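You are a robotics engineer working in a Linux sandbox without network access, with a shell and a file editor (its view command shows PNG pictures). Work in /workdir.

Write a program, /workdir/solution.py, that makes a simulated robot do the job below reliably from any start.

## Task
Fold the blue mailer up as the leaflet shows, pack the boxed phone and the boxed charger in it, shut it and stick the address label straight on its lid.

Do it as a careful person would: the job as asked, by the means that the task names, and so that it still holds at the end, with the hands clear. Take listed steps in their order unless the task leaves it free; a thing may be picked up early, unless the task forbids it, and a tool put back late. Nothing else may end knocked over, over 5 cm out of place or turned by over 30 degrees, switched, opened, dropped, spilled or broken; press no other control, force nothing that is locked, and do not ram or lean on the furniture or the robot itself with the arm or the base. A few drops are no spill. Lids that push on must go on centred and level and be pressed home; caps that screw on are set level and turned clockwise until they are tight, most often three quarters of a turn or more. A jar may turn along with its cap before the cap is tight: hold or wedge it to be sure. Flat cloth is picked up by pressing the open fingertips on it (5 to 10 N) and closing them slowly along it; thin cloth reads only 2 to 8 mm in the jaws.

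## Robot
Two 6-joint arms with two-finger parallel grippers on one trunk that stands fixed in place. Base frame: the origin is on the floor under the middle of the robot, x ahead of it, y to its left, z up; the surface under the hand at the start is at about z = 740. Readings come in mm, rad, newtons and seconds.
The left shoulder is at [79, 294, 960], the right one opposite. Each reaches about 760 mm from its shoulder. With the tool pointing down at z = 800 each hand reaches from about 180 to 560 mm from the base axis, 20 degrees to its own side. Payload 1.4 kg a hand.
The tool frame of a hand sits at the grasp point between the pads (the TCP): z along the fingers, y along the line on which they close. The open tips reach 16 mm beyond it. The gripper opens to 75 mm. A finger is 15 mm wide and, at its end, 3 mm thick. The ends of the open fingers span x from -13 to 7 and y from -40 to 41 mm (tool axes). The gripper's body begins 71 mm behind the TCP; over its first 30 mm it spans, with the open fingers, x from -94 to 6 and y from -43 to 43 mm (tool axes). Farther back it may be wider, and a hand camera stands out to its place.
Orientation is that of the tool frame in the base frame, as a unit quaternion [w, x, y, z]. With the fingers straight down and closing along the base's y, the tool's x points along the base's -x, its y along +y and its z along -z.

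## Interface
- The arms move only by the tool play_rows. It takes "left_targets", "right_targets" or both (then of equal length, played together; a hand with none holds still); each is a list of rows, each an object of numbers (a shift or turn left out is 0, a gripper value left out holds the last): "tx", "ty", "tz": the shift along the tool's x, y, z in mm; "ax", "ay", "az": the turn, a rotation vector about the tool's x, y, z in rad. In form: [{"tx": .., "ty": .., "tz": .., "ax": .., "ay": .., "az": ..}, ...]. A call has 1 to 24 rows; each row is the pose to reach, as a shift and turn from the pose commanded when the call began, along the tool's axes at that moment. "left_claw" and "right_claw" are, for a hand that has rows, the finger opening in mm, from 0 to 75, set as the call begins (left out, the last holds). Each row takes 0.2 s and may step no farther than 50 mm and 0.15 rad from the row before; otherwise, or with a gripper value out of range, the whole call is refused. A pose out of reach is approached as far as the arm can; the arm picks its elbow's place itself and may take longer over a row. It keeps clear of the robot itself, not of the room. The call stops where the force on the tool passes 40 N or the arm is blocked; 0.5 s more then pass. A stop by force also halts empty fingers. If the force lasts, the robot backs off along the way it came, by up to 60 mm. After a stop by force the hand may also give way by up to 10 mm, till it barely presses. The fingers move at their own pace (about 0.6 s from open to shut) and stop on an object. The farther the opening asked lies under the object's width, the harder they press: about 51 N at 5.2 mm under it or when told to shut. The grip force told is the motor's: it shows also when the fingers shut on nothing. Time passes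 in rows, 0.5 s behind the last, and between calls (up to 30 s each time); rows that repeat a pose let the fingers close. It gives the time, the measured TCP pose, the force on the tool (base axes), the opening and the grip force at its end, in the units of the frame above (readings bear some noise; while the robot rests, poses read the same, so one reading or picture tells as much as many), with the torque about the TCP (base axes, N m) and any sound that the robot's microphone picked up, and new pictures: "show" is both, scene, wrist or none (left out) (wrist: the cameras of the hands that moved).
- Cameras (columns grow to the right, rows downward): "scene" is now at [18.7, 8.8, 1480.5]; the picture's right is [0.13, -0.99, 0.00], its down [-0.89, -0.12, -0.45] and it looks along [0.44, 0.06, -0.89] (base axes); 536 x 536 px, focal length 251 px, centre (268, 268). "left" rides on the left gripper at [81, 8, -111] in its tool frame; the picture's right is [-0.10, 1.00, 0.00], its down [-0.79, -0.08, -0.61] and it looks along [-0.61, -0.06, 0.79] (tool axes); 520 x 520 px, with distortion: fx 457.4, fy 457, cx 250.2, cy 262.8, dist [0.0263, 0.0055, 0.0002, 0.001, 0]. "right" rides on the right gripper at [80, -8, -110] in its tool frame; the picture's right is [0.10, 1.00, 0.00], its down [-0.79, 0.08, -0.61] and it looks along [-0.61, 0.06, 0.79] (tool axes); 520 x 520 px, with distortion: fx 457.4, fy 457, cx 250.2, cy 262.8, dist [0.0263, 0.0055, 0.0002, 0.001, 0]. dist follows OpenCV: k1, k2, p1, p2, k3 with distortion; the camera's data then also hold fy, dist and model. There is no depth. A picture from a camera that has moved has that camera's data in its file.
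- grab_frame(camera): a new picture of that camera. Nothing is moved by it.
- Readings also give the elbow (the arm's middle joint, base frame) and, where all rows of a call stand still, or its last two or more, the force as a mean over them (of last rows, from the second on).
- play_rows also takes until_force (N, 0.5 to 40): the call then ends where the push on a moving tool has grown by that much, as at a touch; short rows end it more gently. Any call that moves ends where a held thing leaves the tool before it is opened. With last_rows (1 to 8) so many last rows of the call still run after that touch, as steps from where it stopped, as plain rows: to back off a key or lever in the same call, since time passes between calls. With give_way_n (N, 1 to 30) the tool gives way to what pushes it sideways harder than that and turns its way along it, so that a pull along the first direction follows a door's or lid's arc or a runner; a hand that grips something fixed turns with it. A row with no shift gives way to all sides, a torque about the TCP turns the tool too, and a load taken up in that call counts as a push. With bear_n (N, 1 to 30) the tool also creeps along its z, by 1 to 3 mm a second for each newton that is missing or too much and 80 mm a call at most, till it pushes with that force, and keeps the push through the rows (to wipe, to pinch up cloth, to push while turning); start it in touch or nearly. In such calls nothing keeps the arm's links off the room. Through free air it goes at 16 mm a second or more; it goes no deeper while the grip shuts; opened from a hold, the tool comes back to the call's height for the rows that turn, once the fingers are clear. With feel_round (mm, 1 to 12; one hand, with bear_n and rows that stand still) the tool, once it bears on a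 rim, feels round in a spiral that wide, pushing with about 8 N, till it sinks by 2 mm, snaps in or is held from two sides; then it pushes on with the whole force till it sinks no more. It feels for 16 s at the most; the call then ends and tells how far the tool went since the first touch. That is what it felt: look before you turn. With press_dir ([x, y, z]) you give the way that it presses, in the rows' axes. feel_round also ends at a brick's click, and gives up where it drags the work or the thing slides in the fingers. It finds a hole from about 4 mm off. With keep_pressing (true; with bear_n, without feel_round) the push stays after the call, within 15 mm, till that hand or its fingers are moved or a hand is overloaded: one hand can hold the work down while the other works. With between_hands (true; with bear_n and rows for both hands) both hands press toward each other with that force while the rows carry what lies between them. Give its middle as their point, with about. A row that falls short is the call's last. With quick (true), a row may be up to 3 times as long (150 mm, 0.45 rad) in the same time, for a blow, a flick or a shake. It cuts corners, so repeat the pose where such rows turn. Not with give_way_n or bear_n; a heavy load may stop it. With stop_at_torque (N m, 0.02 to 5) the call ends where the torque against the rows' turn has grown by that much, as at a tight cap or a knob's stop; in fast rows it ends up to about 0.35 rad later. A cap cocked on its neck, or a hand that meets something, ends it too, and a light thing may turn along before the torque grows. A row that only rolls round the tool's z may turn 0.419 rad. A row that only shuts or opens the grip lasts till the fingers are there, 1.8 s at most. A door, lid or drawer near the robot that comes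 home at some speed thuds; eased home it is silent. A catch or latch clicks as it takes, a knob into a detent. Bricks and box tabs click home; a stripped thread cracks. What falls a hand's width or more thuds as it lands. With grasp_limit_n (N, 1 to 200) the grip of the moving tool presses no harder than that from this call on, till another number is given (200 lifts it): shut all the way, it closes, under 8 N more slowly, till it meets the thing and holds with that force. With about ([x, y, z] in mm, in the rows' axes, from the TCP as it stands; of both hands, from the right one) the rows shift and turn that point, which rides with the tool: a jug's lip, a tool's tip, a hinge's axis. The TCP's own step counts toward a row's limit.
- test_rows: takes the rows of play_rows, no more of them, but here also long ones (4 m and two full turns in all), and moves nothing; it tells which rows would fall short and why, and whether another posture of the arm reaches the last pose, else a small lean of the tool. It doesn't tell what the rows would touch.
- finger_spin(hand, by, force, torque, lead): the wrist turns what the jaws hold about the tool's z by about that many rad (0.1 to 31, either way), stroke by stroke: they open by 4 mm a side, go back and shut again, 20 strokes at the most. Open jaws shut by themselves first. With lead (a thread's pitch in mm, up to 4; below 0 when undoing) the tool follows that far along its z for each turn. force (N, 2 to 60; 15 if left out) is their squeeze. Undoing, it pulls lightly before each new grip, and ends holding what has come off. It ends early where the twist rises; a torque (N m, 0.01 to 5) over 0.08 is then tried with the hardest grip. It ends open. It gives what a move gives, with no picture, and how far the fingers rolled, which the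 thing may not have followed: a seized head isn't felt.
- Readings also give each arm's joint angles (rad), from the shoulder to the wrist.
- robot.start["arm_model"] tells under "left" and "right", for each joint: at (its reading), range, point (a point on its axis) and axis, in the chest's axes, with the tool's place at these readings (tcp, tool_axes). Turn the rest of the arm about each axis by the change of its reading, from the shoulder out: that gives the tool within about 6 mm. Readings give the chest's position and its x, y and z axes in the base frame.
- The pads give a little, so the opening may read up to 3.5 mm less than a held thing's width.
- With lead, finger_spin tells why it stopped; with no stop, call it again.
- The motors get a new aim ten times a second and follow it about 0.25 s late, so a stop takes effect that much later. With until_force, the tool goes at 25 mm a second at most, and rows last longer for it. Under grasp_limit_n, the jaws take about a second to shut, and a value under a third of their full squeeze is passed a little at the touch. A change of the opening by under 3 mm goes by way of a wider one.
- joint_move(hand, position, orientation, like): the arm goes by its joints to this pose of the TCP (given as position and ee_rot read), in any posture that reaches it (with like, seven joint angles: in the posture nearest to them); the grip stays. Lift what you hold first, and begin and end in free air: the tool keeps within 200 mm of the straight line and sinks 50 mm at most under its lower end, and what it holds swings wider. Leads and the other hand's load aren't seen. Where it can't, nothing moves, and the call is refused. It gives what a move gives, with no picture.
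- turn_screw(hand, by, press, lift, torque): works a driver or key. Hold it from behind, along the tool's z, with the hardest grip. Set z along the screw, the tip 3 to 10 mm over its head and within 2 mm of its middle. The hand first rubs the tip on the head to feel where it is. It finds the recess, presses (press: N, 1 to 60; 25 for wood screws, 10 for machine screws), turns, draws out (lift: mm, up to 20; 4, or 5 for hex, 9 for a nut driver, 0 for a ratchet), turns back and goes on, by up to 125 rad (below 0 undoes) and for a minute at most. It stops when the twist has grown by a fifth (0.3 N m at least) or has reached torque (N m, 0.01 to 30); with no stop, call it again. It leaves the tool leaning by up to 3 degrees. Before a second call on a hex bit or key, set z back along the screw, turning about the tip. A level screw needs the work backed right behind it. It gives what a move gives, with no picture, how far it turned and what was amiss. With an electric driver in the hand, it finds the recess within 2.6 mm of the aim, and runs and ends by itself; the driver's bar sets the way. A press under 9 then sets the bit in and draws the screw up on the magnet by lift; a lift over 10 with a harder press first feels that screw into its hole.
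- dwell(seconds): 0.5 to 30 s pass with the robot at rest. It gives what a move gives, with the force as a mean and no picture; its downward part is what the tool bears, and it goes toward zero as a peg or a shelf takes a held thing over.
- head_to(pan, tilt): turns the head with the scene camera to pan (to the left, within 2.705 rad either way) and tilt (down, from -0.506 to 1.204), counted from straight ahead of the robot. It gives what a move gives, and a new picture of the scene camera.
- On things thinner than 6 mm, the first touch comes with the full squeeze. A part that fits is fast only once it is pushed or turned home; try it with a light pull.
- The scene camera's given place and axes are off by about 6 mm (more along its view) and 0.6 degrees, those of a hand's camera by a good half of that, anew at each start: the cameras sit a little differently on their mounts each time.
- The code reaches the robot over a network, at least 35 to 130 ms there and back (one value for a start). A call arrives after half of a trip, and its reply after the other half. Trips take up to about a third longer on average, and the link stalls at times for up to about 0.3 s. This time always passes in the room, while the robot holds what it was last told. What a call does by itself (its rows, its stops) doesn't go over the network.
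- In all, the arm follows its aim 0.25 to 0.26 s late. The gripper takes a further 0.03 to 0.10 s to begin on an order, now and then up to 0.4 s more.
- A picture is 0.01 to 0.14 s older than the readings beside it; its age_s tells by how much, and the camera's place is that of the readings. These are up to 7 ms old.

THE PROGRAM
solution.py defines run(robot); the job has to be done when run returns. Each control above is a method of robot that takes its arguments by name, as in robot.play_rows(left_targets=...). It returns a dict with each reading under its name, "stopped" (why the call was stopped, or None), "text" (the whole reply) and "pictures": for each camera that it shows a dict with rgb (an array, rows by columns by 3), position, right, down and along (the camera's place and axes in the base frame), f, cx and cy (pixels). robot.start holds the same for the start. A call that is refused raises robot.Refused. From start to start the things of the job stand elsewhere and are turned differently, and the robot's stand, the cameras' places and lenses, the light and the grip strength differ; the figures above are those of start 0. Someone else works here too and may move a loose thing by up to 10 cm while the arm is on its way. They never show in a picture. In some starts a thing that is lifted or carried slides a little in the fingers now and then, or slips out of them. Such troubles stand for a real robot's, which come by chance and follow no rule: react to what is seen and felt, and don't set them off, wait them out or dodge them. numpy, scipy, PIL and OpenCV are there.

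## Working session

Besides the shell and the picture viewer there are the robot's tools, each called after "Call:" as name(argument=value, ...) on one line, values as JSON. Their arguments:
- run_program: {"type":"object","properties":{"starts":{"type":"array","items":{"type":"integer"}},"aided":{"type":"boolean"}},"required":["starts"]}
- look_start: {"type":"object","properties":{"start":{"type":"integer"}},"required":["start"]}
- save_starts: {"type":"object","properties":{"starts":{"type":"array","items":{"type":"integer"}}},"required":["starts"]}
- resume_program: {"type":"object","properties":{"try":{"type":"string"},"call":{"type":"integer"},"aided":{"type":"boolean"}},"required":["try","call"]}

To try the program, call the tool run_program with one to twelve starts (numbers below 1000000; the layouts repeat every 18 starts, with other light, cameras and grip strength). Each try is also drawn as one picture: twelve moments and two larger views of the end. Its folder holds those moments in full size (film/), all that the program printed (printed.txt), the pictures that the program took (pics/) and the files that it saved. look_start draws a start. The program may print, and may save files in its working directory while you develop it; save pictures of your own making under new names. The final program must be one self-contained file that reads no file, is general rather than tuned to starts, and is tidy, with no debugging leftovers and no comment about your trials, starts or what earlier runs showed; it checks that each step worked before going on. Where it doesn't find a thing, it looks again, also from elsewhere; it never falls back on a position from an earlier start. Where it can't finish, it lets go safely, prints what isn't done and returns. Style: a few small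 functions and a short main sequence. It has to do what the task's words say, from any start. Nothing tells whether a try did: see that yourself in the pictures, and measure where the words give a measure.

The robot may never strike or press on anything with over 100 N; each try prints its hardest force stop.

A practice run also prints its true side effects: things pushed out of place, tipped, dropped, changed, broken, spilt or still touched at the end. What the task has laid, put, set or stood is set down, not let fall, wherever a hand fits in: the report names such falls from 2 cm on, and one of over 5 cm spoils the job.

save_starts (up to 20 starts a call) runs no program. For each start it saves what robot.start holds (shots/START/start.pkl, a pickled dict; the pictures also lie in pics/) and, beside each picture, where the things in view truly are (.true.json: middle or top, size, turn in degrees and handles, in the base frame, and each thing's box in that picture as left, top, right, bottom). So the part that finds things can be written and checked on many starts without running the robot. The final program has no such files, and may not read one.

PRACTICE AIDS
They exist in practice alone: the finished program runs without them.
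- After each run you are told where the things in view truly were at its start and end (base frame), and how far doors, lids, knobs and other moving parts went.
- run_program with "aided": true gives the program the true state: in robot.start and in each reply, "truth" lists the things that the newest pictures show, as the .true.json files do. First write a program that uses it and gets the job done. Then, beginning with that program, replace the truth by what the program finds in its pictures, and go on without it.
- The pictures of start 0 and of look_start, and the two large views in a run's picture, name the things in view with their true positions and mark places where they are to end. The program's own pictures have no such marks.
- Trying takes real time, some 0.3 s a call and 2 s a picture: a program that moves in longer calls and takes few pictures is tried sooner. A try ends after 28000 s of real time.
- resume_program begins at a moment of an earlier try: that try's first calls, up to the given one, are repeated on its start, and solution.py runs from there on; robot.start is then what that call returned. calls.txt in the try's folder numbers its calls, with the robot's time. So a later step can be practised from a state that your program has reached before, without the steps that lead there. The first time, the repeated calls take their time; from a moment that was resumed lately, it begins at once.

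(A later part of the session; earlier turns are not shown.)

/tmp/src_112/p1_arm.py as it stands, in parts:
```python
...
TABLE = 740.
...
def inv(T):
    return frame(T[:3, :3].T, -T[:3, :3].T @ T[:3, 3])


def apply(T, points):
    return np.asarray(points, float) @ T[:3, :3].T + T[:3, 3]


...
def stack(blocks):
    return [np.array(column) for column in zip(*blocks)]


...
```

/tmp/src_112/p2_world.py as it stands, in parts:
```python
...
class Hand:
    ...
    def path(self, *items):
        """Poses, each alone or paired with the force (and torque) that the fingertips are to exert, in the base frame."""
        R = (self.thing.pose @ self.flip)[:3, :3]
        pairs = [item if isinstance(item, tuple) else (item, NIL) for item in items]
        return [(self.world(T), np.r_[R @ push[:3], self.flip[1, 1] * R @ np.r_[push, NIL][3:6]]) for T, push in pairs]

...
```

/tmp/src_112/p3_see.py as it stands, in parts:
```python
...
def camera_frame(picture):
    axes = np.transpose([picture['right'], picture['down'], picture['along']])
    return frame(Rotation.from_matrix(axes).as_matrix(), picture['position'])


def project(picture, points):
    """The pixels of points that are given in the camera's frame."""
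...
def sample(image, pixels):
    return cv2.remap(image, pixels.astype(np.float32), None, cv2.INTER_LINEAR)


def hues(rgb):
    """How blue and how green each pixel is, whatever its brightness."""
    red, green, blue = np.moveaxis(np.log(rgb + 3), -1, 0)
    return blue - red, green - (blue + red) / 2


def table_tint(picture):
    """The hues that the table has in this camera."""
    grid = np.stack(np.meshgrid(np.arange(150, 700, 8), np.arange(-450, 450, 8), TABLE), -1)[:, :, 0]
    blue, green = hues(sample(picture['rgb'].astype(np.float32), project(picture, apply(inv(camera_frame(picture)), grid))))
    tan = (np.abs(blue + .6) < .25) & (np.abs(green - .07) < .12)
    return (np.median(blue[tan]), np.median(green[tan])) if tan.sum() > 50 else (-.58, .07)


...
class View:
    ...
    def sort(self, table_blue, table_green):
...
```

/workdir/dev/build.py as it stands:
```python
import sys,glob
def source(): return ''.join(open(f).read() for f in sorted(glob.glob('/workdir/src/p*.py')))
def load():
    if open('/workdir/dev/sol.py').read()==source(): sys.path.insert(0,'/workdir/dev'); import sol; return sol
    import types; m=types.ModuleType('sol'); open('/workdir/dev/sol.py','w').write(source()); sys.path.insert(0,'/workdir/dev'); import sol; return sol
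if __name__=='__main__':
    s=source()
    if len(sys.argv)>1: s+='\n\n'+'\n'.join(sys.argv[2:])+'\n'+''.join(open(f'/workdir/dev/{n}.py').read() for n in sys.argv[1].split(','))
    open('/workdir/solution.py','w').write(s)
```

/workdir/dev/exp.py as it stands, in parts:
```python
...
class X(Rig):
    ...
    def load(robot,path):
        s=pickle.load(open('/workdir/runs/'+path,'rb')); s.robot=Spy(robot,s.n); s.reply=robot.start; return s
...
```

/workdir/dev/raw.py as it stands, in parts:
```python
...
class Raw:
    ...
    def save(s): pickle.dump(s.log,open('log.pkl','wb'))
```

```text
truly, at the start (base frame, mm): blue mailer middle [403.0, 11.0, 741.0], turned -111.0 degrees; boxed phone middle [408.0, -277.0, 749.0], turned -83.0 degrees; blue mailer inside top [407.0, 10.0, 743.0], turned -111.0 degrees; boxed charger middle [563.0, -248.0, 750.0], turned -2.0 degrees; address label middle [356.0, 364.0, 815.0], turned -72.0 degrees; blue mailer left front ear middle [368.0, 146.0, 741.0], turned to -0.0 degrees (shut 90.0, open 0.0); blue mailer front wall middle [326.0, 41.0, 741.0], turned to 0.0 degrees (shut 90.0, open 0.0); blue mailer left outer wall middle [448.0, 128.0, 741.0], turned to -0.0 degrees (shut 90.0, open 0.0); blue mailer left wall top middle [461.0, 160.0, 741.0], turned to -0.0 degrees (shut 90.0, open 0.0); blue mailer left inner wall middle [473.0, 192.0, 741.0], turned to -0.0 degrees (shut 90.0, open 0.0); blue mailer right front ear middle [286.0, -64.0, 741.0], turned to -0.0 degrees (shut 90.0, open 0.0); blue mailer left back ear middle [520.0, 86.0, 741.0], turned to 0.0 degrees (shut 90.0, open 0.0); blue mailer back wall middle [481.0, -19.0, 741.0], turned to -0.0 degrees (shut 90.0, open 0.0); blue mailer right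 outer wall middle [358.0, -105.0, 741.0], turned to -0.0 degrees (shut 90.0, open 0.0); label feeder middle [397.0, 378.0, 777.0], turned -72.0 degrees; blue mailer right wall top middle [345.0, -138.0, 741.0], turned to -0.0 degrees (shut 90.0, open 0.0)
truly, at the end (base frame, mm): blue mailer middle [375.0, 14.0, 741.0], turned -89.0 degrees; address label middle [376.0, -8.0, 805.0], turned -89.0 degrees; label feeder middle [397.0, 377.0, 777.0], turned -72.0 degrees; blue mailer left wall top middle [373.0, 104.0, 804.0], turned to 91.4 degrees (shut 90.0, open 0.0); blue mailer left front ear middle [341.0, 104.0, 774.0], turned to 89.4 degrees (shut 90.0, open 0.0); blue mailer right wall top middle [376.0, -76.0, 805.0], turned to 87.5 degrees (shut 90.0, open 0.0); blue mailer left outer wall middle [373.0, 108.0, 773.0], turned to 89.6 degrees (shut 90.0, open 0.0); blue mailer left lid wing middle [375.0, 97.0, 779.0], turned to 89.0 degrees (shut 90.0, open 0.0); blue mailer left inner wall middle [373.0, 101.0, 774.0], turned to 87.9 degrees (shut 90.0, open 0.0); blue mailer right front ear middle [344.0, -76.0, 774.0], turned to 89.4 degrees (shut 90.0, open 0.0); blue mailer right outer wall middle [376.0, -79.0, 773.0], turned to 89.6 degrees (shut 90.0, open 0.0); blue mailer right lid wing middle [378.0, -68.0, 779.0], turned to 89.1 degrees (shut 90.0, open 0.0); blue mailer right inner wall middle [376.0, -72.0, 774.0], turned to 91.8 degrees (shut 90.0, open 0.0); blue mailer lid middle [375.0, 14.0, 802.0], turned to 91.4 degrees (shut 90.0, open 0.0); blue mailer front wall middle [320.0, 13.0, 773.0], turned to 84.3 degrees (shut 90.0, open 0.0); blue mailer tuck flap middle [326.0, 13.0, 772.0], turned to 88.0 degrees (shut 90.0, open 0.0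)
truly, parts that move: blue mailer left front ear turns from 90 (shut) to 0 (open) degrees: -0 at the start, -25.9 to 172 on the way, 89.4 at the end; blue mailer front wall turns from 90 (shut) to 0 (open) degrees: 0 at the start, 0 to 148.7 on the way, 84.3 at the end; blue mailer left outer wall turns from 90 (shut) to 0 (open) degrees: -0 at the start, -0 to 91.4 on the way, 89.6 at the end; blue mailer left wall top turns from 90 (shut) to 0 (open) degrees: -0 at the start, -0.8 to 92.9 on the way, 91.4 at the end; blue mailer left inner wall turns from 90 (shut) to 0 (open) degrees: -0 at the start, -0.1 to 108.7 on the way, 87.9 at the end; blue mailer right front ear turns from 90 (shut) to 0 (open) degrees: -0 at the start, -25.9 to 172 on the way, 89.4 at the end; blue mailer left back ear turns from 90 (shut) to 0 (open) degrees: 0 at the start, -28 to 171.8 on the way, 90 at the end; blue mailer back wall turns from 90 (shut) to 0 (open) degrees: -0 at the start, -0.4 to 149.2 on the way, 91.2 at the end

start 231: the program ran to its end; ended at 1769 s after 944 calls; force stops 2, the hardest at 40 N; side effects: none; picture: runs/112_start231/film.png
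truly, at the start (base frame, mm): blue mailer middle [295.0, 89.0, 741.0], turned -53.0 degrees; boxed phone middle [254.0, -272.0, 749.0], turned 104.0 degrees; blue mailer inside top [299.0, 92.0, 743.0], turned -53.0 degrees; boxed charger middle [449.0, -210.0, 750.0], turned -104.0 degrees; address label middle [293.0, 396.0, 815.0], turned -57.0 degrees; blue mailer right front ear middle [298.0, -50.0, 741.0], turned to -0.0 degrees (shut 90.0, open 0.0); blue mailer right outer wall middle [370.0, -11.0, 741.0], turned to -0.0 degrees (shut 90.0, open 0.0); blue mailer front wall middle [229.0, 40.0, 741.0], turned to 0.0 degrees (shut 90.0, open 0.0); blue mailer right wall top middle [391.0, -39.0, 741.0], turned to -0.0 degrees (shut 90.0, open 0.0); blue mailer right inner wall middle [412.0, -66.0, 741.0], turned to -0.0 degrees (shut 90.0, open 0.0); blue mailer left back ear middle [293.0, 228.0, 741.0], turned to 0.0 degrees (shut 90.0, open 0.0); blue mailer left outer wall middle [220.0, 189.0, 741.0], turned to -0.0 degrees (shut 90.0, open 0.0); blue mailer left wall top middle [200.0, 217.0, 741.0], turned to -0.0 degrees (shut 90.0, open 0.0); blue mailer back wall middle [362.0, 139.0, 741.0], turned to -0.0 degrees (shut 90.0, open 0.0); blue mailer left inner wall middle [179.0, 244.0, 741.0], turned to -0.0 degrees (shut 90.0, open 0.0); blue mailer right back ear middle [428.0, 48.0, 741.0], turned to 0.0 degrees (shut 90.0, open 0.0)
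truly, at the end (base frame, mm): blue mailer middle [354.0, 48.0, 741.0], turned -88.0 degrees; address label middle [362.0, 27.0, 804.0], turned -88.0 degrees; label feeder middle [329.0, 419.0, 777.0], turned -57.0 degrees; blue mailer left wall top middle [351.0, 138.0, 805.0], turned to 89.6 degrees (shut 90.0, open 0.0); blue mailer left front ear middle [319.0, 137.0, 774.0], turned to 89.4 degrees (shut 90.0, open 0.0); blue mailer left outer wall middle [351.0, 142.0, 773.0], turned to 89.6 degrees (shut 90.0, open 0.0); blue mailer left lid wing middle [353.0, 130.0, 779.0], turned to 89.0 degrees (shut 90.0, open 0.0); blue mailer left inner wall middle [351.0, 134.0, 774.0], turned to 89.7 degrees (shut 90.0, open 0.0); blue mailer lid middle [354.0, 48.0, 802.0], turned to 91.4 degrees (shut 90.0, open 0.0); blue mailer right wall top middle [356.0, -42.0, 805.0], turned to 89.0 degrees (shut 90.0, open 0.0); blue mailer front wall middle [299.0, 46.0, 773.0], turned to 83.9 degrees (shut 90.0, open 0.0); blue mailer tuck flap middle [305.0, 47.0, 772.0], turned to 88.0 degrees (shut 90.0, open 0.0); blue mailer right front ear middle [324.0, -43.0, 774.0], turned to 89.4 degrees (shut 90.0, open 0.0); blue mailer right outer wall middle [357.0, -45.0, 773.0], turned to 89.6 degrees (shut 90.0, open 0.0); blue mailer right inner wall middle [356.0, -38.0, 774.0], turned to 90.4 degrees (shut 90.0, open 0.0); blue mailer back wall middle [405.0, 49.0, 773.0], turned to 91.2 degrees (shut 90.0, open 0.0)
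truly, parts that move: blue mailer right front ear turns from 90 (shut) to 0 (open) degrees: -0 at the start, -25.7 to 171.9 on the way, 89.4 at the end; blue mailer right outer wall turns from 90 (shut) to 0 (open) degrees: -0 at the start, -0.7 to 91.7 on the way, 89.6 at the end; blue mailer front wall turns from 90 (shut) to 0 (open) degrees: 0 at the start, 0 to 148.7 on the way, 83.9 at the end; blue mailer right wall top turns from 90 (shut) to 0 (open) degrees: -0 at the start, -0.7 to 92 on the way, 89 at the end; blue mailer right inner wall turns from 90 (shut) to 0 (open) degrees: -0 at the start, -0.7 to 112.8 on the way, 90.4 at the end; blue mailer left back ear turns from 90 (shut) to 0 (open) degrees: 0 at the start, -27.8 to 172 on the way, 90.1 at the end; blue mailer left outer wall turns from 90 (shut) to 0 (open) degrees: -0 at the start, -0 to 91.7 on the way, 89.6 at the end; blue mailer left wall top turns from 90 (shut) to 0 (open) degrees: -0 at the start, -0.7 to 93.3 on the way, 89.6 at the end

start 232: the program crashed; ended at 16 s after 14 calls; force stops 0; side effects: none; picture: runs/112_start232/film.png
truly, at the start (base frame, mm): blue mailer middle [413.0, 56.0, 741.0], turned -54.0 degrees; boxed phone middle [326.0, -315.0, 749.0], turned -23.0 degrees; blue mailer inside top [416.0, 59.0, 743.0], turned -54.0 degrees; boxed charger middle [474.0, -217.0, 750.0], turned 163.0 degrees; address label middle [451.0, 334.0, 815.0], turned -66.0 degrees; blue mailer right front ear middle [413.0, -83.0, 741.0], turned to -0.0 degrees (shut 90.0, open 0.0); blue mailer front wall middle [346.0, 8.0, 741.0], turned to 0.0 degrees (shut 90.0, open 0.0); blue mailer right outer wall middle [487.0, -45.0, 741.0], turned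 to -0.0 degrees (shut 90.0, open 0.0); blue mailer right wall top middle [507.0, -73.0, 741.0], turned to -0.0 degrees (shut 90.0, open 0.0); blue mailer right inner wall middle [527.0, -100.0, 741.0], turned to -0.0 degrees (shut 90.0, open 0.0); blue mailer left front ear middle [281.0, 99.0, 741.0], turned to -0.0 degrees (shut 90.0, open 0.0); blue mailer right back ear middle [545.0, 14.0, 741.0], turned to 0.0 degrees (shut 90.0, open 0.0); label feeder middle [490.0, 352.0, 777.0], turned -66.0 degrees; blue mailer back wall middle [480.0, 105.0, 741.0], turned to -0.0 degrees (shut 90.0, open 0.0); blue mailer left outer wall middle [339.0, 157.0, 741.0], turned to -0.0 degrees (shut 90.0, open 0.0); blue mailer left inner wall middle [299.0, 213.0, 741.0], turned to -0.0 degrees (shut 90.0, open 0.0)
truly, at the end (base frame, mm): blue mailer middle [413.0, 56.0, 741.0], turned -54.0 degrees; boxed phone middle [326.0, -315.0, 749.0], turned -23.0 degrees; blue mailer inside top [416.0, 59.0, 743.0], turned -54.0 degrees; boxed charger middle [474.0, -217.0, 750.0], turned 163.0 degrees; address label middle [451.0, 334.0, 815.0], turned -66.0 degrees; blue mailer left inner wall middle [299.0, 213.0, 741.0], turned to -0.0 degrees (shut 90.0, open 0.0); blue mailer left wall top middle [319.0, 186.0, 741.0], turned to -0.0 degrees (shut 90.0, open 0.0); blue mailer left outer wall middle [339.0, 157.0, 741.0], turned to -0.0 degrees (shut 90.0, open 0.0); blue mailer left back ear middle [413.0, 195.0, 741.0], turned to 0.0 degrees (shut 90.0, open 0.0); blue mailer left front ear middle [281.0, 99.0, 741.0], turned to -0.0 degrees (shut 90.0, open 0.0); label feeder middle [490.0, 352.0, 777.0], turned -66.0 degrees; blue mailer left lid wing middle [484.0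, 238.0, 741.0], turned to 0.0 degrees (shut 90.0, open 0.0); blue mailer right front ear middle [413.0, -83.0, 741.0], turned to -0.0 degrees (shut 90.0, open 0.0); blue mailer back wall middle [480.0, 105.0, 741.0], turned to -0.0 degrees (shut 90.0, open 0.0); blue mailer front wall middle [346.0, 8.0, 741.0], turned to 0.0 degrees (shut 90.0, open 0.0); blue mailer lid middle [546.0, 153.0, 741.0], turned to -0.0 degrees (shut 90.0, open 0.0)
truly, parts that move: blue mailer right front ear turns from 90 (shut) to 0 (open) degrees: -0 at the start, -0 to -0 on the way, -0 at the end; blue mailer front wall turns from 90 (shut) to 0 (open) degrees: 0 at the start, 0 to 0 on the way, 0 at the end; blue mailer right outer wall turns from 90 (shut) to 0 (open) degrees: -0 at the start, -0 to -0 on the way, -0 at the end; blue mailer right wall top turns from 90 (shut) to 0 (open) degrees: -0 at the start, -0 to -0 on the way, -0 at the end; blue mailer right inner wall turns from 90 (shut) to 0 (open) degrees: -0 at the start, -0 to -0 on the way, -0 at the end; blue mailer left front ear turns from 90 (shut) to 0 (open) degrees: -0 at the start, -0 to -0 on the way, -0 at the end; blue mailer right back ear turns from 90 (shut) to 0 (open) degrees: 0 at the start, 0 to 0 on the way, 0 at the end; blue mailer back wall turns from 90 (shut) to 0 (open) degrees: -0 at the start, -0 to -0 on the way, -0 at the end
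Traceback (most recent call last):
  File "solution.py", line 1910, in run
    prepare(cell)
    ~~~~~~~^^^^^^
  File "solution.py", line 1859, in prepare
    withdraw(cell)
    ~~~~~~~~^^^^^^
  File "solution.py", line 1840, in withdraw
    park(cell, hand)
    ~~~~^^^^^^^^^^^^
  File "solution.py", line 523, in park
    travel(cell, hand, fk(hand, [0, *FOLDED]))
    ~~~~~~^^^^^^^^^^^^^^^^^^^^^^^^^^^^^^^^^^^^
  File "solution.py", line 509, in travel
    space = Space(cell, hand, max(arm.width, jaws or 0), without)
  File "solution.py", line 469, in __init__
    self.blocks, self.other = stack(cell.blocks(without)), cell.arms[OTHER[hand]].shape
                                    ~~~~~~~~~~~^^^^^^^^^
  File "solution.py", line 450, in blocks
    blocks += [block(good.pose, np.multiply(good.size, [-.5, -.5, 0]), np.multiply(good.size, [.5, .5, 1]), 12)
               ~~~~~^^^^^^^^^^^^^^^^^^^^^^^^^^^^^^^^^^^^^^^^^^^^^^^^^^^^^^^^^^^^^^^^^^^^^^^^^^^^^^^^^^^^^^^^^^^
  File "solution.py", line 104, in block
    return inv(T @ frame(p=np.add(low, high) / 2)), np.subtract(high, low) / 2, room
               ~~^~~~~~~~~~~~~~~~~~~~~~~~~~~~~~~~
ValueError: matmul: Input operand 0 does not have enough dimensions (has 0, gufunc core with signature (n?,k),(k,m?)->(n?,m?) requires 1)

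start 233: the program ran to its end; ended at 1437 s after 782 calls; force stops 1, the hardest at 40 N; side effects: none; picture: runs/112_start233/film.png
truly, at the start (base frame, mm): blue mailer middle [362.0, 111.0, 741.0], turned -106.0 degrees; boxed phone middle [363.0, -242.0, 749.0], turned -59.0 degrees; blue mailer inside top [366.0, 110.0, 743.0], turned -106.0 degrees; boxed charger middle [548.0, -146.0, 750.0], turned 154.0 degrees; address label middle [393.0, 434.0, 815.0], turned -82.0 degrees; blue mailer left front ear middle [316.0, 242.0, 741.0], turned to -0.0 degrees (shut 90.0, open 0.0); blue mailer left outer wall middle [398.0, 231.0, 741.0], turned to -0.0 degrees (shut 90.0, open 0.0); blue mailer front wall middle [283.0, 134.0, 741.0], turned to 0.0 degrees (shut 90.0, open 0.0); blue mailer left wall top middle [408.0, 264.0, 741.0], turned to -0.0 degrees (shut 90.0, open 0.0); blue mailer right inner wall middle [308.0, -75.0, 741.0], turned to -0.0 degrees (shut 90.0, open 0.0); blue mailer right wall top middle [317.0, -43.0, 741.0], turned to -0.0 degrees (shut 90.0, open 0.0); blue mailer left inner wall middle [417.0, 297.0, 741.0], turned to -0.0 degrees (shut 90.0, open 0.0); blue mailer right front ear middle [252.0, 26.0, 741.0], turned to -0.0 degrees (shut 90.0, open 0.0); blue mailer right outer wall middle [327.0, -9.0, 741.0], turned to -0.0 degrees (shut 90.0, open 0.0); blue mailer left back ear middle [472.0, 196.0, 741.0], turned to 0.0 degrees (shut 90.0, open 0.0); blue mailer back wall middle [442.0, 87.0, 741.0], turned to -0.0 degrees (shut 90.0, open 0.0)
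truly, at the end (base frame, mm): blue mailer middle [380.0, 29.0, 741.0], turned -90.0 degrees; address label middle [383.0, 9.0, 805.0], turned -90.0 degrees; blue mailer left wall top middle [380.0, 120.0, 805.0], turned to 87.5 degrees (shut 90.0, open 0.0); blue mailer left front ear middle [348.0, 120.0, 774.0], turned to 89.4 degrees (shut 90.0, open 0.0); blue mailer left outer wall middle [380.0, 123.0, 773.0], turned to 89.6 degrees (shut 90.0, open 0.0); blue mailer left lid wing middle [382.0, 112.0, 779.0], turned to 89.1 degrees (shut 90.0, open 0.0); blue mailer left inner wall middle [380.0, 116.0, 774.0], turned to 91.8 degrees (shut 90.0, open 0.0); label feeder middle [435.0, 440.0, 777.0], turned -82.0 degrees; blue mailer right wall top middle [380.0, -61.0, 805.0], turned to 89.6 degrees (shut 90.0, open 0.0); blue mailer right front ear middle [347.0, -61.0, 774.0], turned to 89.4 degrees (shut 90.0, open 0.0); blue mailer right outer wall middle [380.0, -64.0, 773.0], turned to 89.6 degrees (shut 90.0, open 0.0); blue mailer lid middle [380.0, 29.0, 802.0], turned to 91.4 degrees (shut 90.0, open 0.0); blue mailer right lid wing middle [381.0, -53.0, 779.0], turned to 89.1 degrees (shut 90.0, open 0.0); blue mailer right inner wall middle [380.0, -57.0, 774.0], turned to 89.8 degrees (shut 90.0, open 0.0); blue mailer front wall middle [325.0, 29.0, 773.0], turned to 83.5 degrees (shut 90.0, open 0.0); blue mailer tuck flap middle [331.0, 29.0, 772.0], turned to 88.0 degrees (shut 90.0, open 0.0)
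truly, parts that move: blue mailer left front ear turns from 90 (shut) to 0 (open) degrees: -0 at the start, -24.2 to 172 on the way, 89.4 at the end; blue mailer left outer wall turns from 90 (shut) to 0 (open) degrees: -0 at the start, -0 to 91.8 on the way, 89.6 at the end; blue mailer front wall turns from 90 (shut) to 0 (open) degrees: 0 at the start, 0 to 148.2 on the way, 83.5 at the end; blue mailer left wall top turns from 90 (shut) to 0 (open) degrees: -0 at the start, -1.6 to 90.4 on the way, 87.5 at the end; blue mailer right inner wall turns from 90 (shut) to 0 (open) degrees: -0 at the start, -0.2 to 106.1 on the way, 89.8 at the end; blue mailer right wall top turns from 90 (shut) to 0 (open) degrees: -0 at the start, -0.5 to 90.4 on the way, 89.6 at the end; blue mailer left inner wall turns from 90 (shut) to 0 (open) degrees: -0 at the start, -0.1 to 108.2 on the way, 91.8 at the end; blue mailer right front ear turns from 90 (shut) to 0 (open) degrees: -0 at the start, -24.2 to 172 on the way, 89.4 at the end
```

```bash
cd /workdir; ls runs/112_start232/pics; cat runs/112_start232/calls.txt; python3 - <<'E'
from PIL import Image
import glob
f=sorted(glob.glob('runs/112_start232/pics/*scene.png'))[1:3]
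im=Image.new('RGB',(1200,1200))
for i,p in enumerate(f): im.paste(Image.open(p).crop((70,110,470,310)).resize((1200,600),Image.BICUBIC),(0,600*i))
im.save('v/m232.png')
E
sed -n 19,36p src/p3_see.py; sed -n '/^class View/,/    def edges/p' src/p3_see.py; sed -n '/^def match_mailer/,/^def guesses/p' src/p3_see.py; sed -n '/^class Thing/,/^class Space/p' src/p2_world.py
```

```text
000_left.json
000_left.png
000_right.json
000_right.png
000_scene.json
000_scene.png
006_scene.json
006_scene.png
007_scene.json
007_scene.png
008_scene.json
008_scene.png
009_scene.json
009_scene.png
010_scene.json
010_scene.png
011_scene.json
011_scene.png
012_scene.json
012_scene.png
013_scene.json
013_scene.png
1 1.1 s joint_move
2 2.5 s joint_move
3 3.7 s joint_move
4 5.5 s joint_move
5 5.6 s grab_frame
6 7.2 s head_to
7 7.3 s grab_frame
8 9.1 s head_to
9 9.2 s grab_frame
10 10.7 s head_to
11 10.8 s grab_frame
12 12.3 s head_to
13 13.9 s joint_move
14 15.5 s joint_move
def sample(image, pixels):
    return cv2.remap(image, pixels.astype(np.float32), None, cv2.INTER_LINEAR)


def hues(rgb):
    """How blue and how green each pixel is, whatever its brightness."""
    red, green, blue = np.moveaxis(np.log(rgb + 3), -1, 0)
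    return blue - red, green - (blue + red) / 2


def table_tint(picture):
    """The hues that the table has in this camera."""
    grid = np.stack(np.meshgrid(np.arange(150, 700, 8), np.arange(-450, 450, 8), TABLE), -1)[:, :, 0]
    blue, green = hues(sample(picture['rgb'].astype(np.float32), project(picture, apply(inv(camera_frame(picture)), grid))))
    tan = (np.abs(blue + .6) < .25) & (np.abs(green - .07) < .12)
    return (np.median(blue[tan]), np.median(green[tan])) if tan.sum() > 50 else (-.58, .07)


class View:
    """A new picture, sorted by colour, with what it takes to tell where its camera truly was."""

    def __init__(self, cell, name):
        self.name, self.picture = name, cell.robot.grab_frame(camera=name)['pictures'][name]
        self.given, start = camera_frame(self.picture), cell.robot.start
        if name in SIDE:
            self.mount = inv(read_tool(start, name)) @ camera_frame(start['pictures'][name])
            self.q, self.way = ik(name, self.given @ inv(self.mount)), cell.arms[name].way
        self.camera = self.placed(cell.arms[name].error if name in SIDE else cell.scene_error)
        self.sort(*table_tint(start['pictures'][name]))

    def placed(self, error):
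        if self.name in SIDE:
            return true_tool(self.name, self.q, self.way, error) @ twist(error[-6:]) @ self.mount
        return self.given @ twist(error)

    def sort(self, table_blue, table_green):
        rgb = cv2.GaussianBlur(self.picture['rgb'].astype(np.float32), (0, 0), .7)
        blue, green = hues(rgb)
        blue, green, light = blue - table_blue, green - table_green, rgb.mean(-1)
        table, pale = (np.abs(blue) < .2) & (np.abs(green) < .1), (blue > .25) & (blue < .85)
        bright = light > (np.percentile(light[table], 60) if table.any() else 255)
        self.table, self.card, self.green, self.orange, self.white, dark = np.float32(
            [table, blue > .85, pale & (green > .035), (blue < .2) & (green < -.1), pale & bright & (green < .035), pale & ~bright & (green < .11)])
        self.arm = cv2.dilate(cv2.morphologyEx(dark, cv2.MORPH_OPEN, np.ones((4, 4))), np.ones((5, 5)))
        excess = rgb[..., 2] - rgb[..., 0] * np.exp(table_blue + .55)
        self.blue = np.float32(np.maximum(excess, excess / 5))

    def plan(self, image, T, count, grain):
        """An image laid out on the x-y plane of frame T, count points either way from its origin."""
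        grid = np.stack([*np.mgrid[-count:count + 1, -count:count + 1][::-1] * grain, np.zeros((2 * count + 1,) * 2)], -1)
        return sample(image, project(self.picture, apply(inv(self.camera) @ T, grid)))

    def match(self, image, solids, guess, reach, turns, grain):
        """The pose near guess at which some convex solids best cover what is positive in an image, and how well (up to 1)."""
        eye, rim = apply(inv(guess), self.camera[:3, 3]), int(np.ceil(8 / grain))
        shadows = [[(eye + (points - eye) * eye[2] / (eye[2] - points[:, 2:]))[:, :2] / grain
                    for points in (solid @ turn(Z, yaw).T for solid in solids)] for yaw in turns]
        half, steps = int(max(np.abs(np.vstack(shadow)).max() for shadow in shadows)) + rim + 1, int(reach / grain)
        plan, best = self.plan(image, guess, half + steps, grain), []
        for yaw, shadow in zip(turns, shadows):
            shape = np.zeros((2 * half + 1,) * 2, np.float32)
            for points in shadow:
                cv2.fillConvexPoly(shape, cv2.convexHull(np.int32((points + half) * 16)), 1, shift=4)
            shape = 2 * shape - cv2.dilate(shape, np.ones((2 * rim + 1,) * 2))
            _, score, _, spot = cv2.minMaxLoc(cv2.matchTemplate(plan, shape / np.abs(shape).sum(), cv2.TM_CCORR))
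            best.append((guess @ frame(turn(Z, yaw), [*(np.array(spot) - steps) * grain, 0]), score))
        return max(best, key=lambda option: option[1])

    def cover(self, T, angles):
        """How much more card than table is seen where the mailer would be at T, in units of 200 square mm."""
        shape = np.zeros(self.card.shape, np.uint8)
        for solid in panel_solids(angles):
            cv2.fillPoly(shape, [np.int32(project(self.picture, apply(T, solid)).clip(-2000, 2000) * 16)], 1, shift=4)
        return cv2.mean(self.card - self.table, shape)[0] * cv2.countNonZero(shape) * (T[:3, 3] @ T[:3, 3]) / self.picture['f'] ** 2 / 200

    def reach(self, steps):
        """About so many pixels of the head camera, in those of this one."""
        return steps if self.name == 'scene' else 3 * steps - 2

    def edges(self, T, angles, reach):
def match_mailer(view, angles, guess, reach, turns):
    return view.match(view.card - view.table, panel_solids(angles), guess, reach, turns, 4)


def match_thing(view, thing, guess, reach, turns, grain):
    image = {'phone': view.green + view.white / 2 - view.table - view.card,
             'charger': view.white + view.orange - 2 * view.green - view.table - view.card,
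             'label': 2 * cv2.morphologyEx(view.white, cv2.MORPH_CLOSE, np.ones((3, 3))) - 1}[thing.name]
    corners = np.array([[x, y, z] for x in (-.5, .5) for y in (-.5, .5) for z in (0, 1)]) * thing.size
    return view.match(image, [corners], guess, reach, turns, grain)


def find_thing(view, thing, guess, reach, turned):
    """The pose of a good or the label within reach of a guess, and how well it fits."""
    pose, _ = match_thing(view, thing, guess, reach, range(-turned, turned + 1, 10), 4)
    pose, _ = match_thing(view, thing, pose, 12, range(-12, 13, 3), 2)
    return match_thing(view, thing, pose, 4, range(-3, 4), 1 if view.name == 'scene' else .5)


def find_closely(cell, thing, hand):
    """Find a thing anew with a hand's camera; returns how far it lies from where it was thought to be."""
    pose, score = find_thing(View(cell, hand), thing, thing.pose, 130, 40)
    if score < .4:
        raise Trouble(f'the {thing.name} is not where it was')
    moved, thing.pose = gap(pose, thing.pose) @ [1, 60], pose
    return moved


def find_room(cell, view):
    """Measure the table's corner, its front edge and the foot of the leaflet that stands across the corner."""
    middle = on_table(*cell.mailer.pose[:2, 3])
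    plan = view.plan(view.table + view.card, middle, 130, 5) > .5
    plan = cv2.morphologyEx(cv2.morphologyEx(np.uint8(plan), cv2.MORPH_CLOSE, np.ones((3, 3))), cv2.MORPH_OPEN, np.ones((7, 7)))
    parts = cv2.connectedComponents(plan)[1]
    y, x = (np.array(np.nonzero(parts == parts[130, 130])) - 130) * 5 + middle[1::-1, 3:]
    left, right = np.percentile(x + y, 99.8), np.percentile(x - y, 99.8)
    cell.corner, cell.front = ((left + right) / 2, (left - right) / 2), np.percentile(x, 1)
    cell.leaflet = np.median([x[np.abs(y - cell.corner[1] - side) < 10].max() for side in range(-100, 101, 20)])


def packed_pose(box, good, yaw=90):
    """Where a good is to lie in the box: the charger goes on top of the phone."""
    return box @ frame(turn(Z, yaw), [-3, 0, 3 + GOODS['phone'][2] * (good.name == 'charger')])


def places(cell, thing):
    """Where to seek a good or the label, its final place first: a pose, and how far off and how much turned it may lie."""
    box, near, far, y = cell.mailer.pose, cell.front - 30, cell.leaflet - 25, cell.corner[1]
    if thing is cell.label:
        return ([(box @ frame(p=[0, LABEL_SPOT, LID_TOP]), 60, 40)] * int(cell.angles['lid'] > 70)
                + [(shift(on_table(near + 200, y + 370), z=FEEDER_TOP), 160, 50)])
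    return [(packed_pose(box, thing), 40, 30)] * (len(cell.seated) == 2) + [(on_table((near + far) / 2, y - 330), (far - near) / 2, 90)]


def find_loose(cell, view):
    """Find the goods and the label in a view from the head, unless they are known; returns those that are still missing."""
    for thing in (*cell.goods, cell.label):
        for place in places(cell, thing):
            pose, score = (None, 0) if thing.sure else find_thing(view, thing, *place)
            if score > .55:
                offset = apply(inv(cell.mailer.pose), pose[:3, 3])
                thing.pose, thing.sure, thing.placed = pose, True, len(cell.seated) == 2 and (np.abs(offset[:2]) < [45, 80]).all()
    if cell.label.sure and not cell.label.placed:
        cell.feeder = cell.label.pose
    return [thing.name for thing in (*cell.goods, cell.label) if not thing.sure]


def seek(cell, find):
    """Look from the head, with the arms out of the way, and if need be with the head turned, until find misses nothing."""
    pan, dip = cell.robot.start['head pan, tilt']
    fold_away(cell, -1.2)
    view = View(cell, 'scene')
    missing = find(cell, view)
    if missing:
        for aside, up in ((-.4, 0), (.4, 0), (0, .25)):
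            cell.robot.head_to(pan=pan + aside, tilt=dip - up)
            missing = missing and find(cell, View(cell, 'scene'))
        cell.robot.head_to(pan=pan, tilt=dip)
    fold_away(cell, 0)
    if missing:
        raise Trouble(f"the {' and the '.join(missing)} cannot be found")
    return view


def seek_closely(cell, thing):
    """Look for a thing that the head has not seen with a hand's camera, from above where it last lay."""
    if not thing.sure:
        hand = 'left' if thing is cell.label else 'right'
        space = Space(cell, hand, 75)
        poses = [aim_camera(hand, thing.pose[:3, 3], tilt(yaw * SIDE[hand], to_x, to_y * SIDE[hand]), 300)
                 for yaw, to_x, to_y in product((-20, 30, -70), (0, -20), (0, 20))]
        travel(cell, hand, max(poses, key=lambda T: space.ease([T])), 75)
        find_closely(cell, thing, hand)
        thing.sure = True


def guesses(cell, name):
class Thing:
    """Something on the table; its pose, once it is found, lies under its middle, with x along its length."""

    def __init__(self, name, size=None, pose=None):
        self.name, self.size, self.pose = name, size, pose
        self.sure = self.placed = False     # whether it has been seen since it was last handled, and seen in its final place


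class Cell(Rig):
    """The arms, and what is known of everything around them."""

    def __init__(self, robot):
        super().__init__(robot)
        self.mailer, self.label = Thing('mailer'), Thing('label', LABEL)
        self.goods = [Thing(name, size) for name, size in GOODS.items()]
        self.angles = dict.fromkeys(list(PANELS)[1:], 0.)
        self.scene_error, self.held, self.seated, self.leeway = np.zeros(6), None, set(), 0
        self.corner = self.leaflet = self.front = self.feeder = self.place = None

    def surroundings(self):
        """The robot's own plate and pole, the walls of the room, and the leaflet."""
        return [PLATE, block(np.eye(4), [-50, -50, 873], [50, 50, 1500], 50),
                *(block(on_table(*self.corner, yaw), [0, -2000, 0], [500, 2000, 2000], 38) for yaw in (45, -45)),
                block(on_table(self.leaflet, self.corner[1]) @ frame(turn(Y, 22)), [0, -250, 0], [200, 250, 260], 15)]

    def eased(self, hand, T):
        """The tool frame T, leant a little about the fingertips if that keeps the arm off its limits and its surroundings."""
        def strain(T):
            room = clearance(blocks, arm.balls(ik(hand, T), 40))
            return max(10 - 100 * arm.slack(T), 0) + np.maximum(-9 - room, 0).sum() / 4

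        arm, blocks = self.arms[hand], stack(self.surroundings())
        for _ in range(12):
            if strain(T) > 0:
                T = min((at(apply(T, 16 * Z), turn(axis, way) @ T[:3, :3]) for axis in (X, Y, Z) for way in (-2, 2)), key=strain)
        return T

    def blocks(self, without=None):
        blocks = [block(np.eye(4), [-2000, -2000, 0], [2000, 2000, TABLE], 12), *self.surroundings()]
        if without is not self.label:
            blocks += [block(self.feeder, [-21, -62, -FEEDER_TOP], [105, 62, 0], 15), block(self.feeder, [-40, -30, -3], [40, 30, 10], 26)]
        blocks += [block(good.pose, np.multiply(good.size, [-.5, -.5, 0]), np.multiply(good.size, [.5, .5, 1]), 12)
                   for good in self.goods if good is not without and not good.placed]
        return blocks + [block(self.mailer.pose @ T, *bounds, max(12, apply(T, bounds)[:, 2].max() / 7))
                         for T, bounds in zip(folded(self.angles).values(), BOUNDS)]


# ---------------------------------------------------------------- getting about

FOLDED = -.35, 1.85, 1.4, 1.57, 0       # the joints of an arm that is out of the way, but for the first
# Places to try on a way: so far back along the fingers, then so far ahead, to the hand's own side, and up.
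DETOURS = ((0, 0, 0, 40), (0, 0, 0, 90), (0, 0, 0, 160), (45, 0, 0, 0), (110, 0, 0, 0), (0, 0, 90, 0), (0, -40, 0, 70),
           (30, 0, 130, 60), (30, -80, 40, 110), (30, -60, 200, 40), (60, -40, 120, 170))


class Space:
```

View /workdir/v/m232.png

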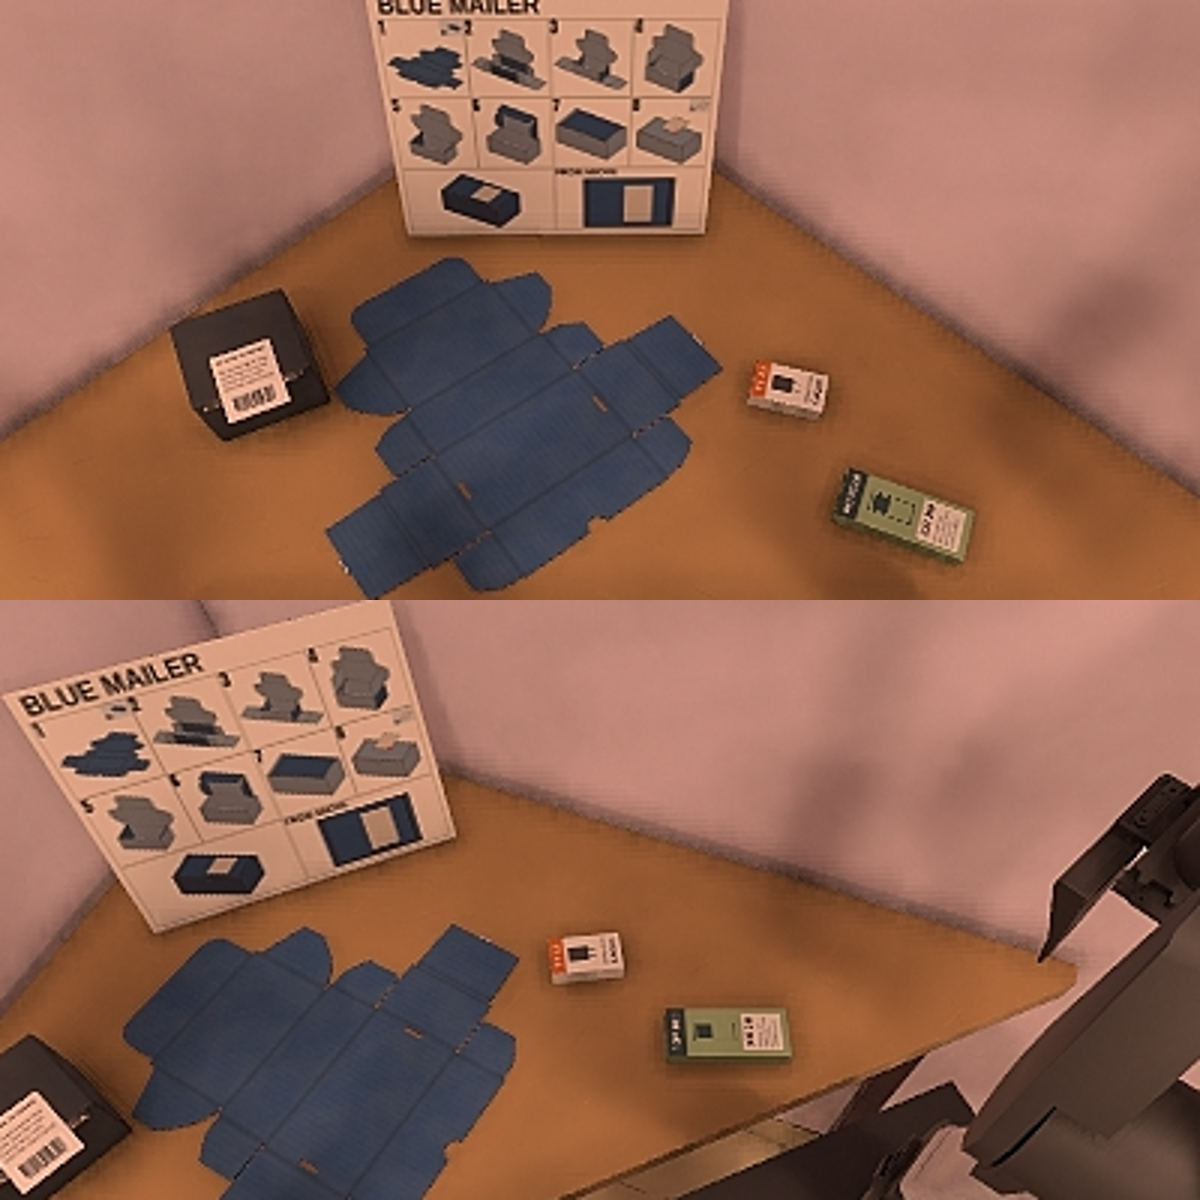

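Call:
save_starts(starts=[232,1000,1001,1002,1003,1004,1005,1006,1007,1008,1009,1010,1011,1012,1013,1014,1015,1016,1017,1018])

```text
shots/232: start.pkl, pics/000_scene.true.json, pics/000_right.true.json, pics/000_left.true.json
shots/1000: start.pkl, pics/000_scene.true.json, pics/000_right.true.json, pics/000_left.true.json
shots/1001: start.pkl, pics/000_scene.true.json, pics/000_right.true.json, pics/000_left.true.json
shots/1002: start.pkl, pics/000_scene.true.json, pics/000_right.true.json, pics/000_left.true.json
shots/1003: start.pkl, pics/000_scene.true.json, pics/000_right.true.json, pics/000_left.true.json
shots/1004: start.pkl, pics/000_scene.true.json, pics/000_right.true.json, pics/000_left.true.json
shots/1005: start.pkl, pics/000_scene.true.json, pics/000_right.true.json, pics/000_left.true.json
shots/1006: start.pkl, pics/000_scene.true.json, pics/000_right.true.json, pics/000_left.true.json
shots/1007: start.pkl, pics/000_scene.true.json, pics/000_right.true.json, pics/000_left.true.json
shots/1008: start.pkl, pics/000_scene.true.json, pics/000_right.true.json, pics/000_left.true.json
shots/1009: start.pkl, pics/000_scene.true.json, pics/000_right.true.json, pics/000_left.true.json
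shots/1010: start.pkl, pics/000_scene.true.json, pics/000_right.true.json, pics/000_left.true.json
shots/1011: start.pkl, pics/000_scene.true.json, pics/000_right.true.json, pics/000_left.true.json
shots/1012: start.pkl, pics/000_scene.true.json, pics/000_right.true.json, pics/000_left.true.json
shots/1013: start.pkl, pics/000_scene.true.json, pics/000_right.true.json, pics/000_left.true.json
shots/1014: start.pkl, pics/000_scene.true.json, pics/000_right.true.json, pics/000_left.true.json
shots/1015: start.pkl, pics/000_scene.true.json, pics/000_right.true.json, pics/000_left.true.json
shots/1016: start.pkl, pics/000_scene.true.json, pics/000_right.true.json, pics/000_left.true.json
shots/1017: start.pkl, pics/000_scene.true.json, pics/000_right.true.json, pics/000_left.true.json
shots/1018: start.pkl, pics/000_scene.true.json, pics/000_right.true.json, pics/000_left.true.json
```

```bash
cd /workdir; ls shots | tr '\n' ' '; cat runs/112_start232/pics/006_scene.json | head -c 600; echo; cat runs/112_start232/pics/000_left.json | head -c 700; echo;  ls -d runs/*/pics/000_scene.png | wc -l; ls runs/*/pics/006_scene.png | wc -l; cat dev/revive.py | head -30; grep -n "table_tint\|\.sort(" src/*.py dev/*.py | grep -v sol.py
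```

```text
0 1 10 1000 1001 1002 1003 1004 1005 1006 1007 1008 1009 1010 1011 1012 1013 1014 1015 1016 1017 1018 11 12 13 14 15 16 17 2 201 232 3 4 5 6 7 8 9 {"position": [19.0, -0.6, 1480.3], "right": [-0.0091, -1.0, 0.0], "down": [-0.8959, 0.0081, -0.4442], "along": [0.4442, -0.004, -0.8959], "f": 263.0, "cx": 268.0, "cy": 268.0, "age_s": 0.028}
{"position": [183.2, 464.5, 1118.9], "right": [0.0921, 0.9956, 0.0138], "down": [0.7867, -0.0812, 0.612], "along": [0.6105, -0.0454, -0.7907], "f": 457.4, "cx": 250.2, "cy": 262.8, "fy": 457.0, "dist": [0.0263, 0.0055, 0.0002, 0.001, 0], "model": "radial", "age_s": 0.048}
96
96
"""revive.py RUNDIR 'CALL,STEP,SCENEPIC,python dict of angles,seated' ...: write a states.pkl for resuming a plain try"""
import sys,json; sys.path.insert(0,'/workdir/dev')
from off import *
src=open('/workdir/dev/dry.py').read(); exec(src[src.index('class Fake'):src.index('import traceback')])
run=sys.argv[1]; D=f'/workdir/runs/{run}'; files=sorted(glob.glob(D+'/pics/*.png'),key=lambda f:int(os.path.basename(f).split('_')[0]))[3:]
def pic(f):
    d=json.load(open(f[:-3]+'json')); d['rgb']=cv2.imread(f)[...,::-1].copy(); return d
def grab(s,camera):
    f=s.files.pop(0); assert camera in f,(f,camera); return dict(pictures={camera:pic(f)})
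Fake.grab_frame=grab
r=Fake(int(run.split('start')[1])); r.files=list(files); c=r.cell=Cell(r); learn_arms(c)
np.set_printoptions(precision=3); print(c.mailer.pose[:2,3],heading(c.mailer.pose),c.arms['left'].error[:6],c.arms['right'].error[:6])
with open(D+'/states.pkl','wb') as f:
    for spec in sys.argv[2:]:
        n,k,first,pose,angles,seated,extra=eval(spec); c.angles.update(angles); c.seated=set(seated); c.mailer.pose=on_table(*pose)
        for s in seated: c.angles.update({(name,s):a for name,a in SEATED.items()})
        r.files=[x for x in files if int(os.path.basename(x).split('_')[0]) in first]; c.robot=r
        views=[View(c,x.split('_')[-1][:-4]) for x in list(r.files)]
        c.mailer.pose,c.angles=track(c,views); exec(extra); print(n,c.mailer.pose[:2,3],heading(c.mailer.pose),{k:float(v) for k,v in c.angles.items() if v})
        c.robot=None
        pickle.dump(dict(k=k,what='',n=n,cell=pickle.dumps(c.__dict__|dict(arms={h:a.__dict__ for h,a in c.arms.items()},mailer=c.mailer.__dict__,label=c.label.__dict__,goods=[g.__dict__ for g in c.goods])),T={},start=r.start,plain=True),f)
src/p3_see.py:29:def table_tint(picture):
src/p3_see.py:92:        self.sort(*table_tint(start['pictures'][name]))
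dev/clr.py:21:print(np.r_[TB,TF].min(0).reshape(4,4)); print(np.sort(np.r_[TB,TF],0)[4].reshape(4,4))
dev/clr.py:23:    f=lambda S:np.sort([sd(seg(apply(L,[-44,0,-166]),apply(L,[-44,0,z])),seg(apply(R,[-44,0,-166]),apply(R,[-44,0,z]))) for L,R,*_ in S])
dev/comp.py:10:        print(x[0],x[2][:9],x[1][0],'eig',np.linalg.eigvalsh(C),'loop gain',np.sort(np.linalg.eigvals(C@np.diag([.22,.22,.4])).real))
dev/off.py:8:    v=View.__new__(View); v.__dict__.update(d); v.sort(*table_tint(start['pictures'][v.name])); return v
dev/srch.py:18:    out.sort(reverse=True)
```

```bash
cd /workdir; cat > dev/tint.py <<'E'
from off import *
import json
def pic(f):
    d=json.load(open(f[:-3]+'json')); d['rgb']=cv2.imread(f)[...,::-1].copy(); return d
def folders():
    F={}
    for p in sorted(glob.glob('/workdir/shots/*/pics/000_scene.png')+glob.glob('/workdir/runs/*/pics/000_scene.png')):
        d=os.path.dirname(p); k=int(d.split('/')[-2].split('start')[-1].split('_')[0])
        if d.split('/')[-2][:3] in ('105','106','107','108','109','111','097') and 'start' in d: continue
        F.setdefault(k,d)
    return F
def gridhues(picture):
    grid = np.stack(np.meshgrid(np.arange(150, 700, 8), np.arange(-450, 450, 8), TABLE), -1)[:, :, 0]
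    rgb=sample(picture['rgb'].astype(np.float32), project(picture, apply(inv(camera_frame(picture)), grid))); rgb=rgb[rgb.sum(-1)>0]
    return (*hues(rgb),rgb.mean(-1))
if __name__=='__main__':
    F=folders(); rows=[]
    for k,d in F.items():
        for cam in ('scene','left','right'):
            p=pic(f'{d}/000_{cam}.png'); b,g,l=gridhues(p); b0=np.percentile(b,10); t=np.abs(b-b0)<.15
            rows.append((np.median(b[t]),np.median(g[t]),np.median(l[t]),t.sum(),t.mean(),*table_tint(p),k,cam))
    rows.sort(); print(len(F))
    for r in rows[:16]+rows[-14:]: print('%.2f %.2f light %.0f n %d frac %.2f | old %.2f %.2f | %d %s'%r)
    A=np.array([r[:5] for r in rows]); print(np.percentile(A,[0,1,5,50,95,99,100],axis=0).round(2).tolist())
E
cd dev; python3 tint.py
```

```text
133
-1.06 0.03 light 98 n 3182 frac 0.41 | old -0.74 0.00 | 232 scene
-0.77 0.08 light 128 n 1161 frac 0.33 | old -0.77 0.08 | 103 left
-0.77 0.09 light 97 n 3057 frac 0.39 | old -0.76 0.09 | 219 scene
-0.77 0.09 light 108 n 2573 frac 0.33 | old -0.76 0.08 | 224 scene
-0.76 0.07 light 101 n 1085 frac 0.29 | old -0.76 0.07 | 231 left
-0.76 0.08 light 92 n 1364 frac 0.44 | old -0.76 0.08 | 16 right
-0.76 0.06 light 94 n 2860 frac 0.37 | old -0.75 0.06 | 110 scene
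-0.75 0.08 light 96 n 2967 frac 0.38 | old -0.75 0.07 | 208 scene
-0.75 0.07 light 92 n 1281 frac 0.37 | old -0.75 0.07 | 97 right
-0.75 0.07 light 103 n 2684 frac 0.34 | old -0.74 0.07 | 103 scene
-0.74 0.09 light 100 n 783 frac 0.29 | old -0.74 0.09 | 14 right
-0.74 0.09 light 98 n 1313 frac 0.42 | old -0.74 0.09 | 119 right
-0.74 0.06 light 94 n 2412 frac 0.31 | old -0.74 0.06 | 81 scene
-0.74 0.07 light 91 n 2115 frac 0.27 | old -0.73 0.06 | 1009 scene
-0.74 0.09 light 97 n 2897 frac 0.37 | old -0.74 0.09 | 106 scene
-0.74 0.11 light 131 n 647 frac 0.21 | old -0.74 0.11 | 106 left
-0.48 0.05 light 94 n 972 frac 0.36 | old -0.48 0.05 | 90 right
-0.47 0.10 light 99 n 2805 frac 0.36 | old -0.48 0.10 | 1003 scene
-0.47 0.06 light 109 n 1509 frac 0.49 | old -0.47 0.06 | 1010 right
-0.47 0.06 light 101 n 3000 frac 0.38 | old -0.47 0.06 | 101 scene
-0.47 0.09 light 102 n 961 frac 0.34 | old -0.47 0.09 | 171 right
-0.46 0.09 light 113 n 897 frac 0.30 | old -0.46 0.09 | 107 left
-0.46 0.06 light 93 n 2357 frac 0.30 | old -0.46 0.06 | 177 scene
-0.46 0.11 light 83 n 2715 frac 0.35 | old -0.46 0.11 | 141 scene
-0.41 0.11 light 90 n 1069 frac 0.50 | old -0.41 0.11 | 1004 right
-0.41 0.11 light 217 n 841 frac 0.29 | old -0.41 0.11 | 101 left
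-0.40 0.04 light 130 n 726 frac 0.23 | old -0.40 0.04 | 122 right
-0.40 0.08 light 115 n 923 frac 0.25 | old -0.40 0.08 | 177 left
-0.40 0.08 light 119 n 453 frac 0.16 | old -0.40 0.08 | 1010 left
-0.37 0.08 light 139 n 1140 frac 0.33 | old -0.37 0.08 | 122 left
[[-1.06, 0.03, 75.99, 361.0, 0.13], [-0.76, 0.05, 79.33, 452.9, 0.16], [-0.72, 0.06, 84.95, 592.8, 0.19], [-0.6, 0.08, 108.12, 1217.0, 0.33], [-0.49, 0.11, 144.62, 3020.2, 0.45], [-0.41, 0.12, 161.6, 3281.26, 0.5], [-0.37, 0.13, 217.4, 3410.0, 0.54]]
```

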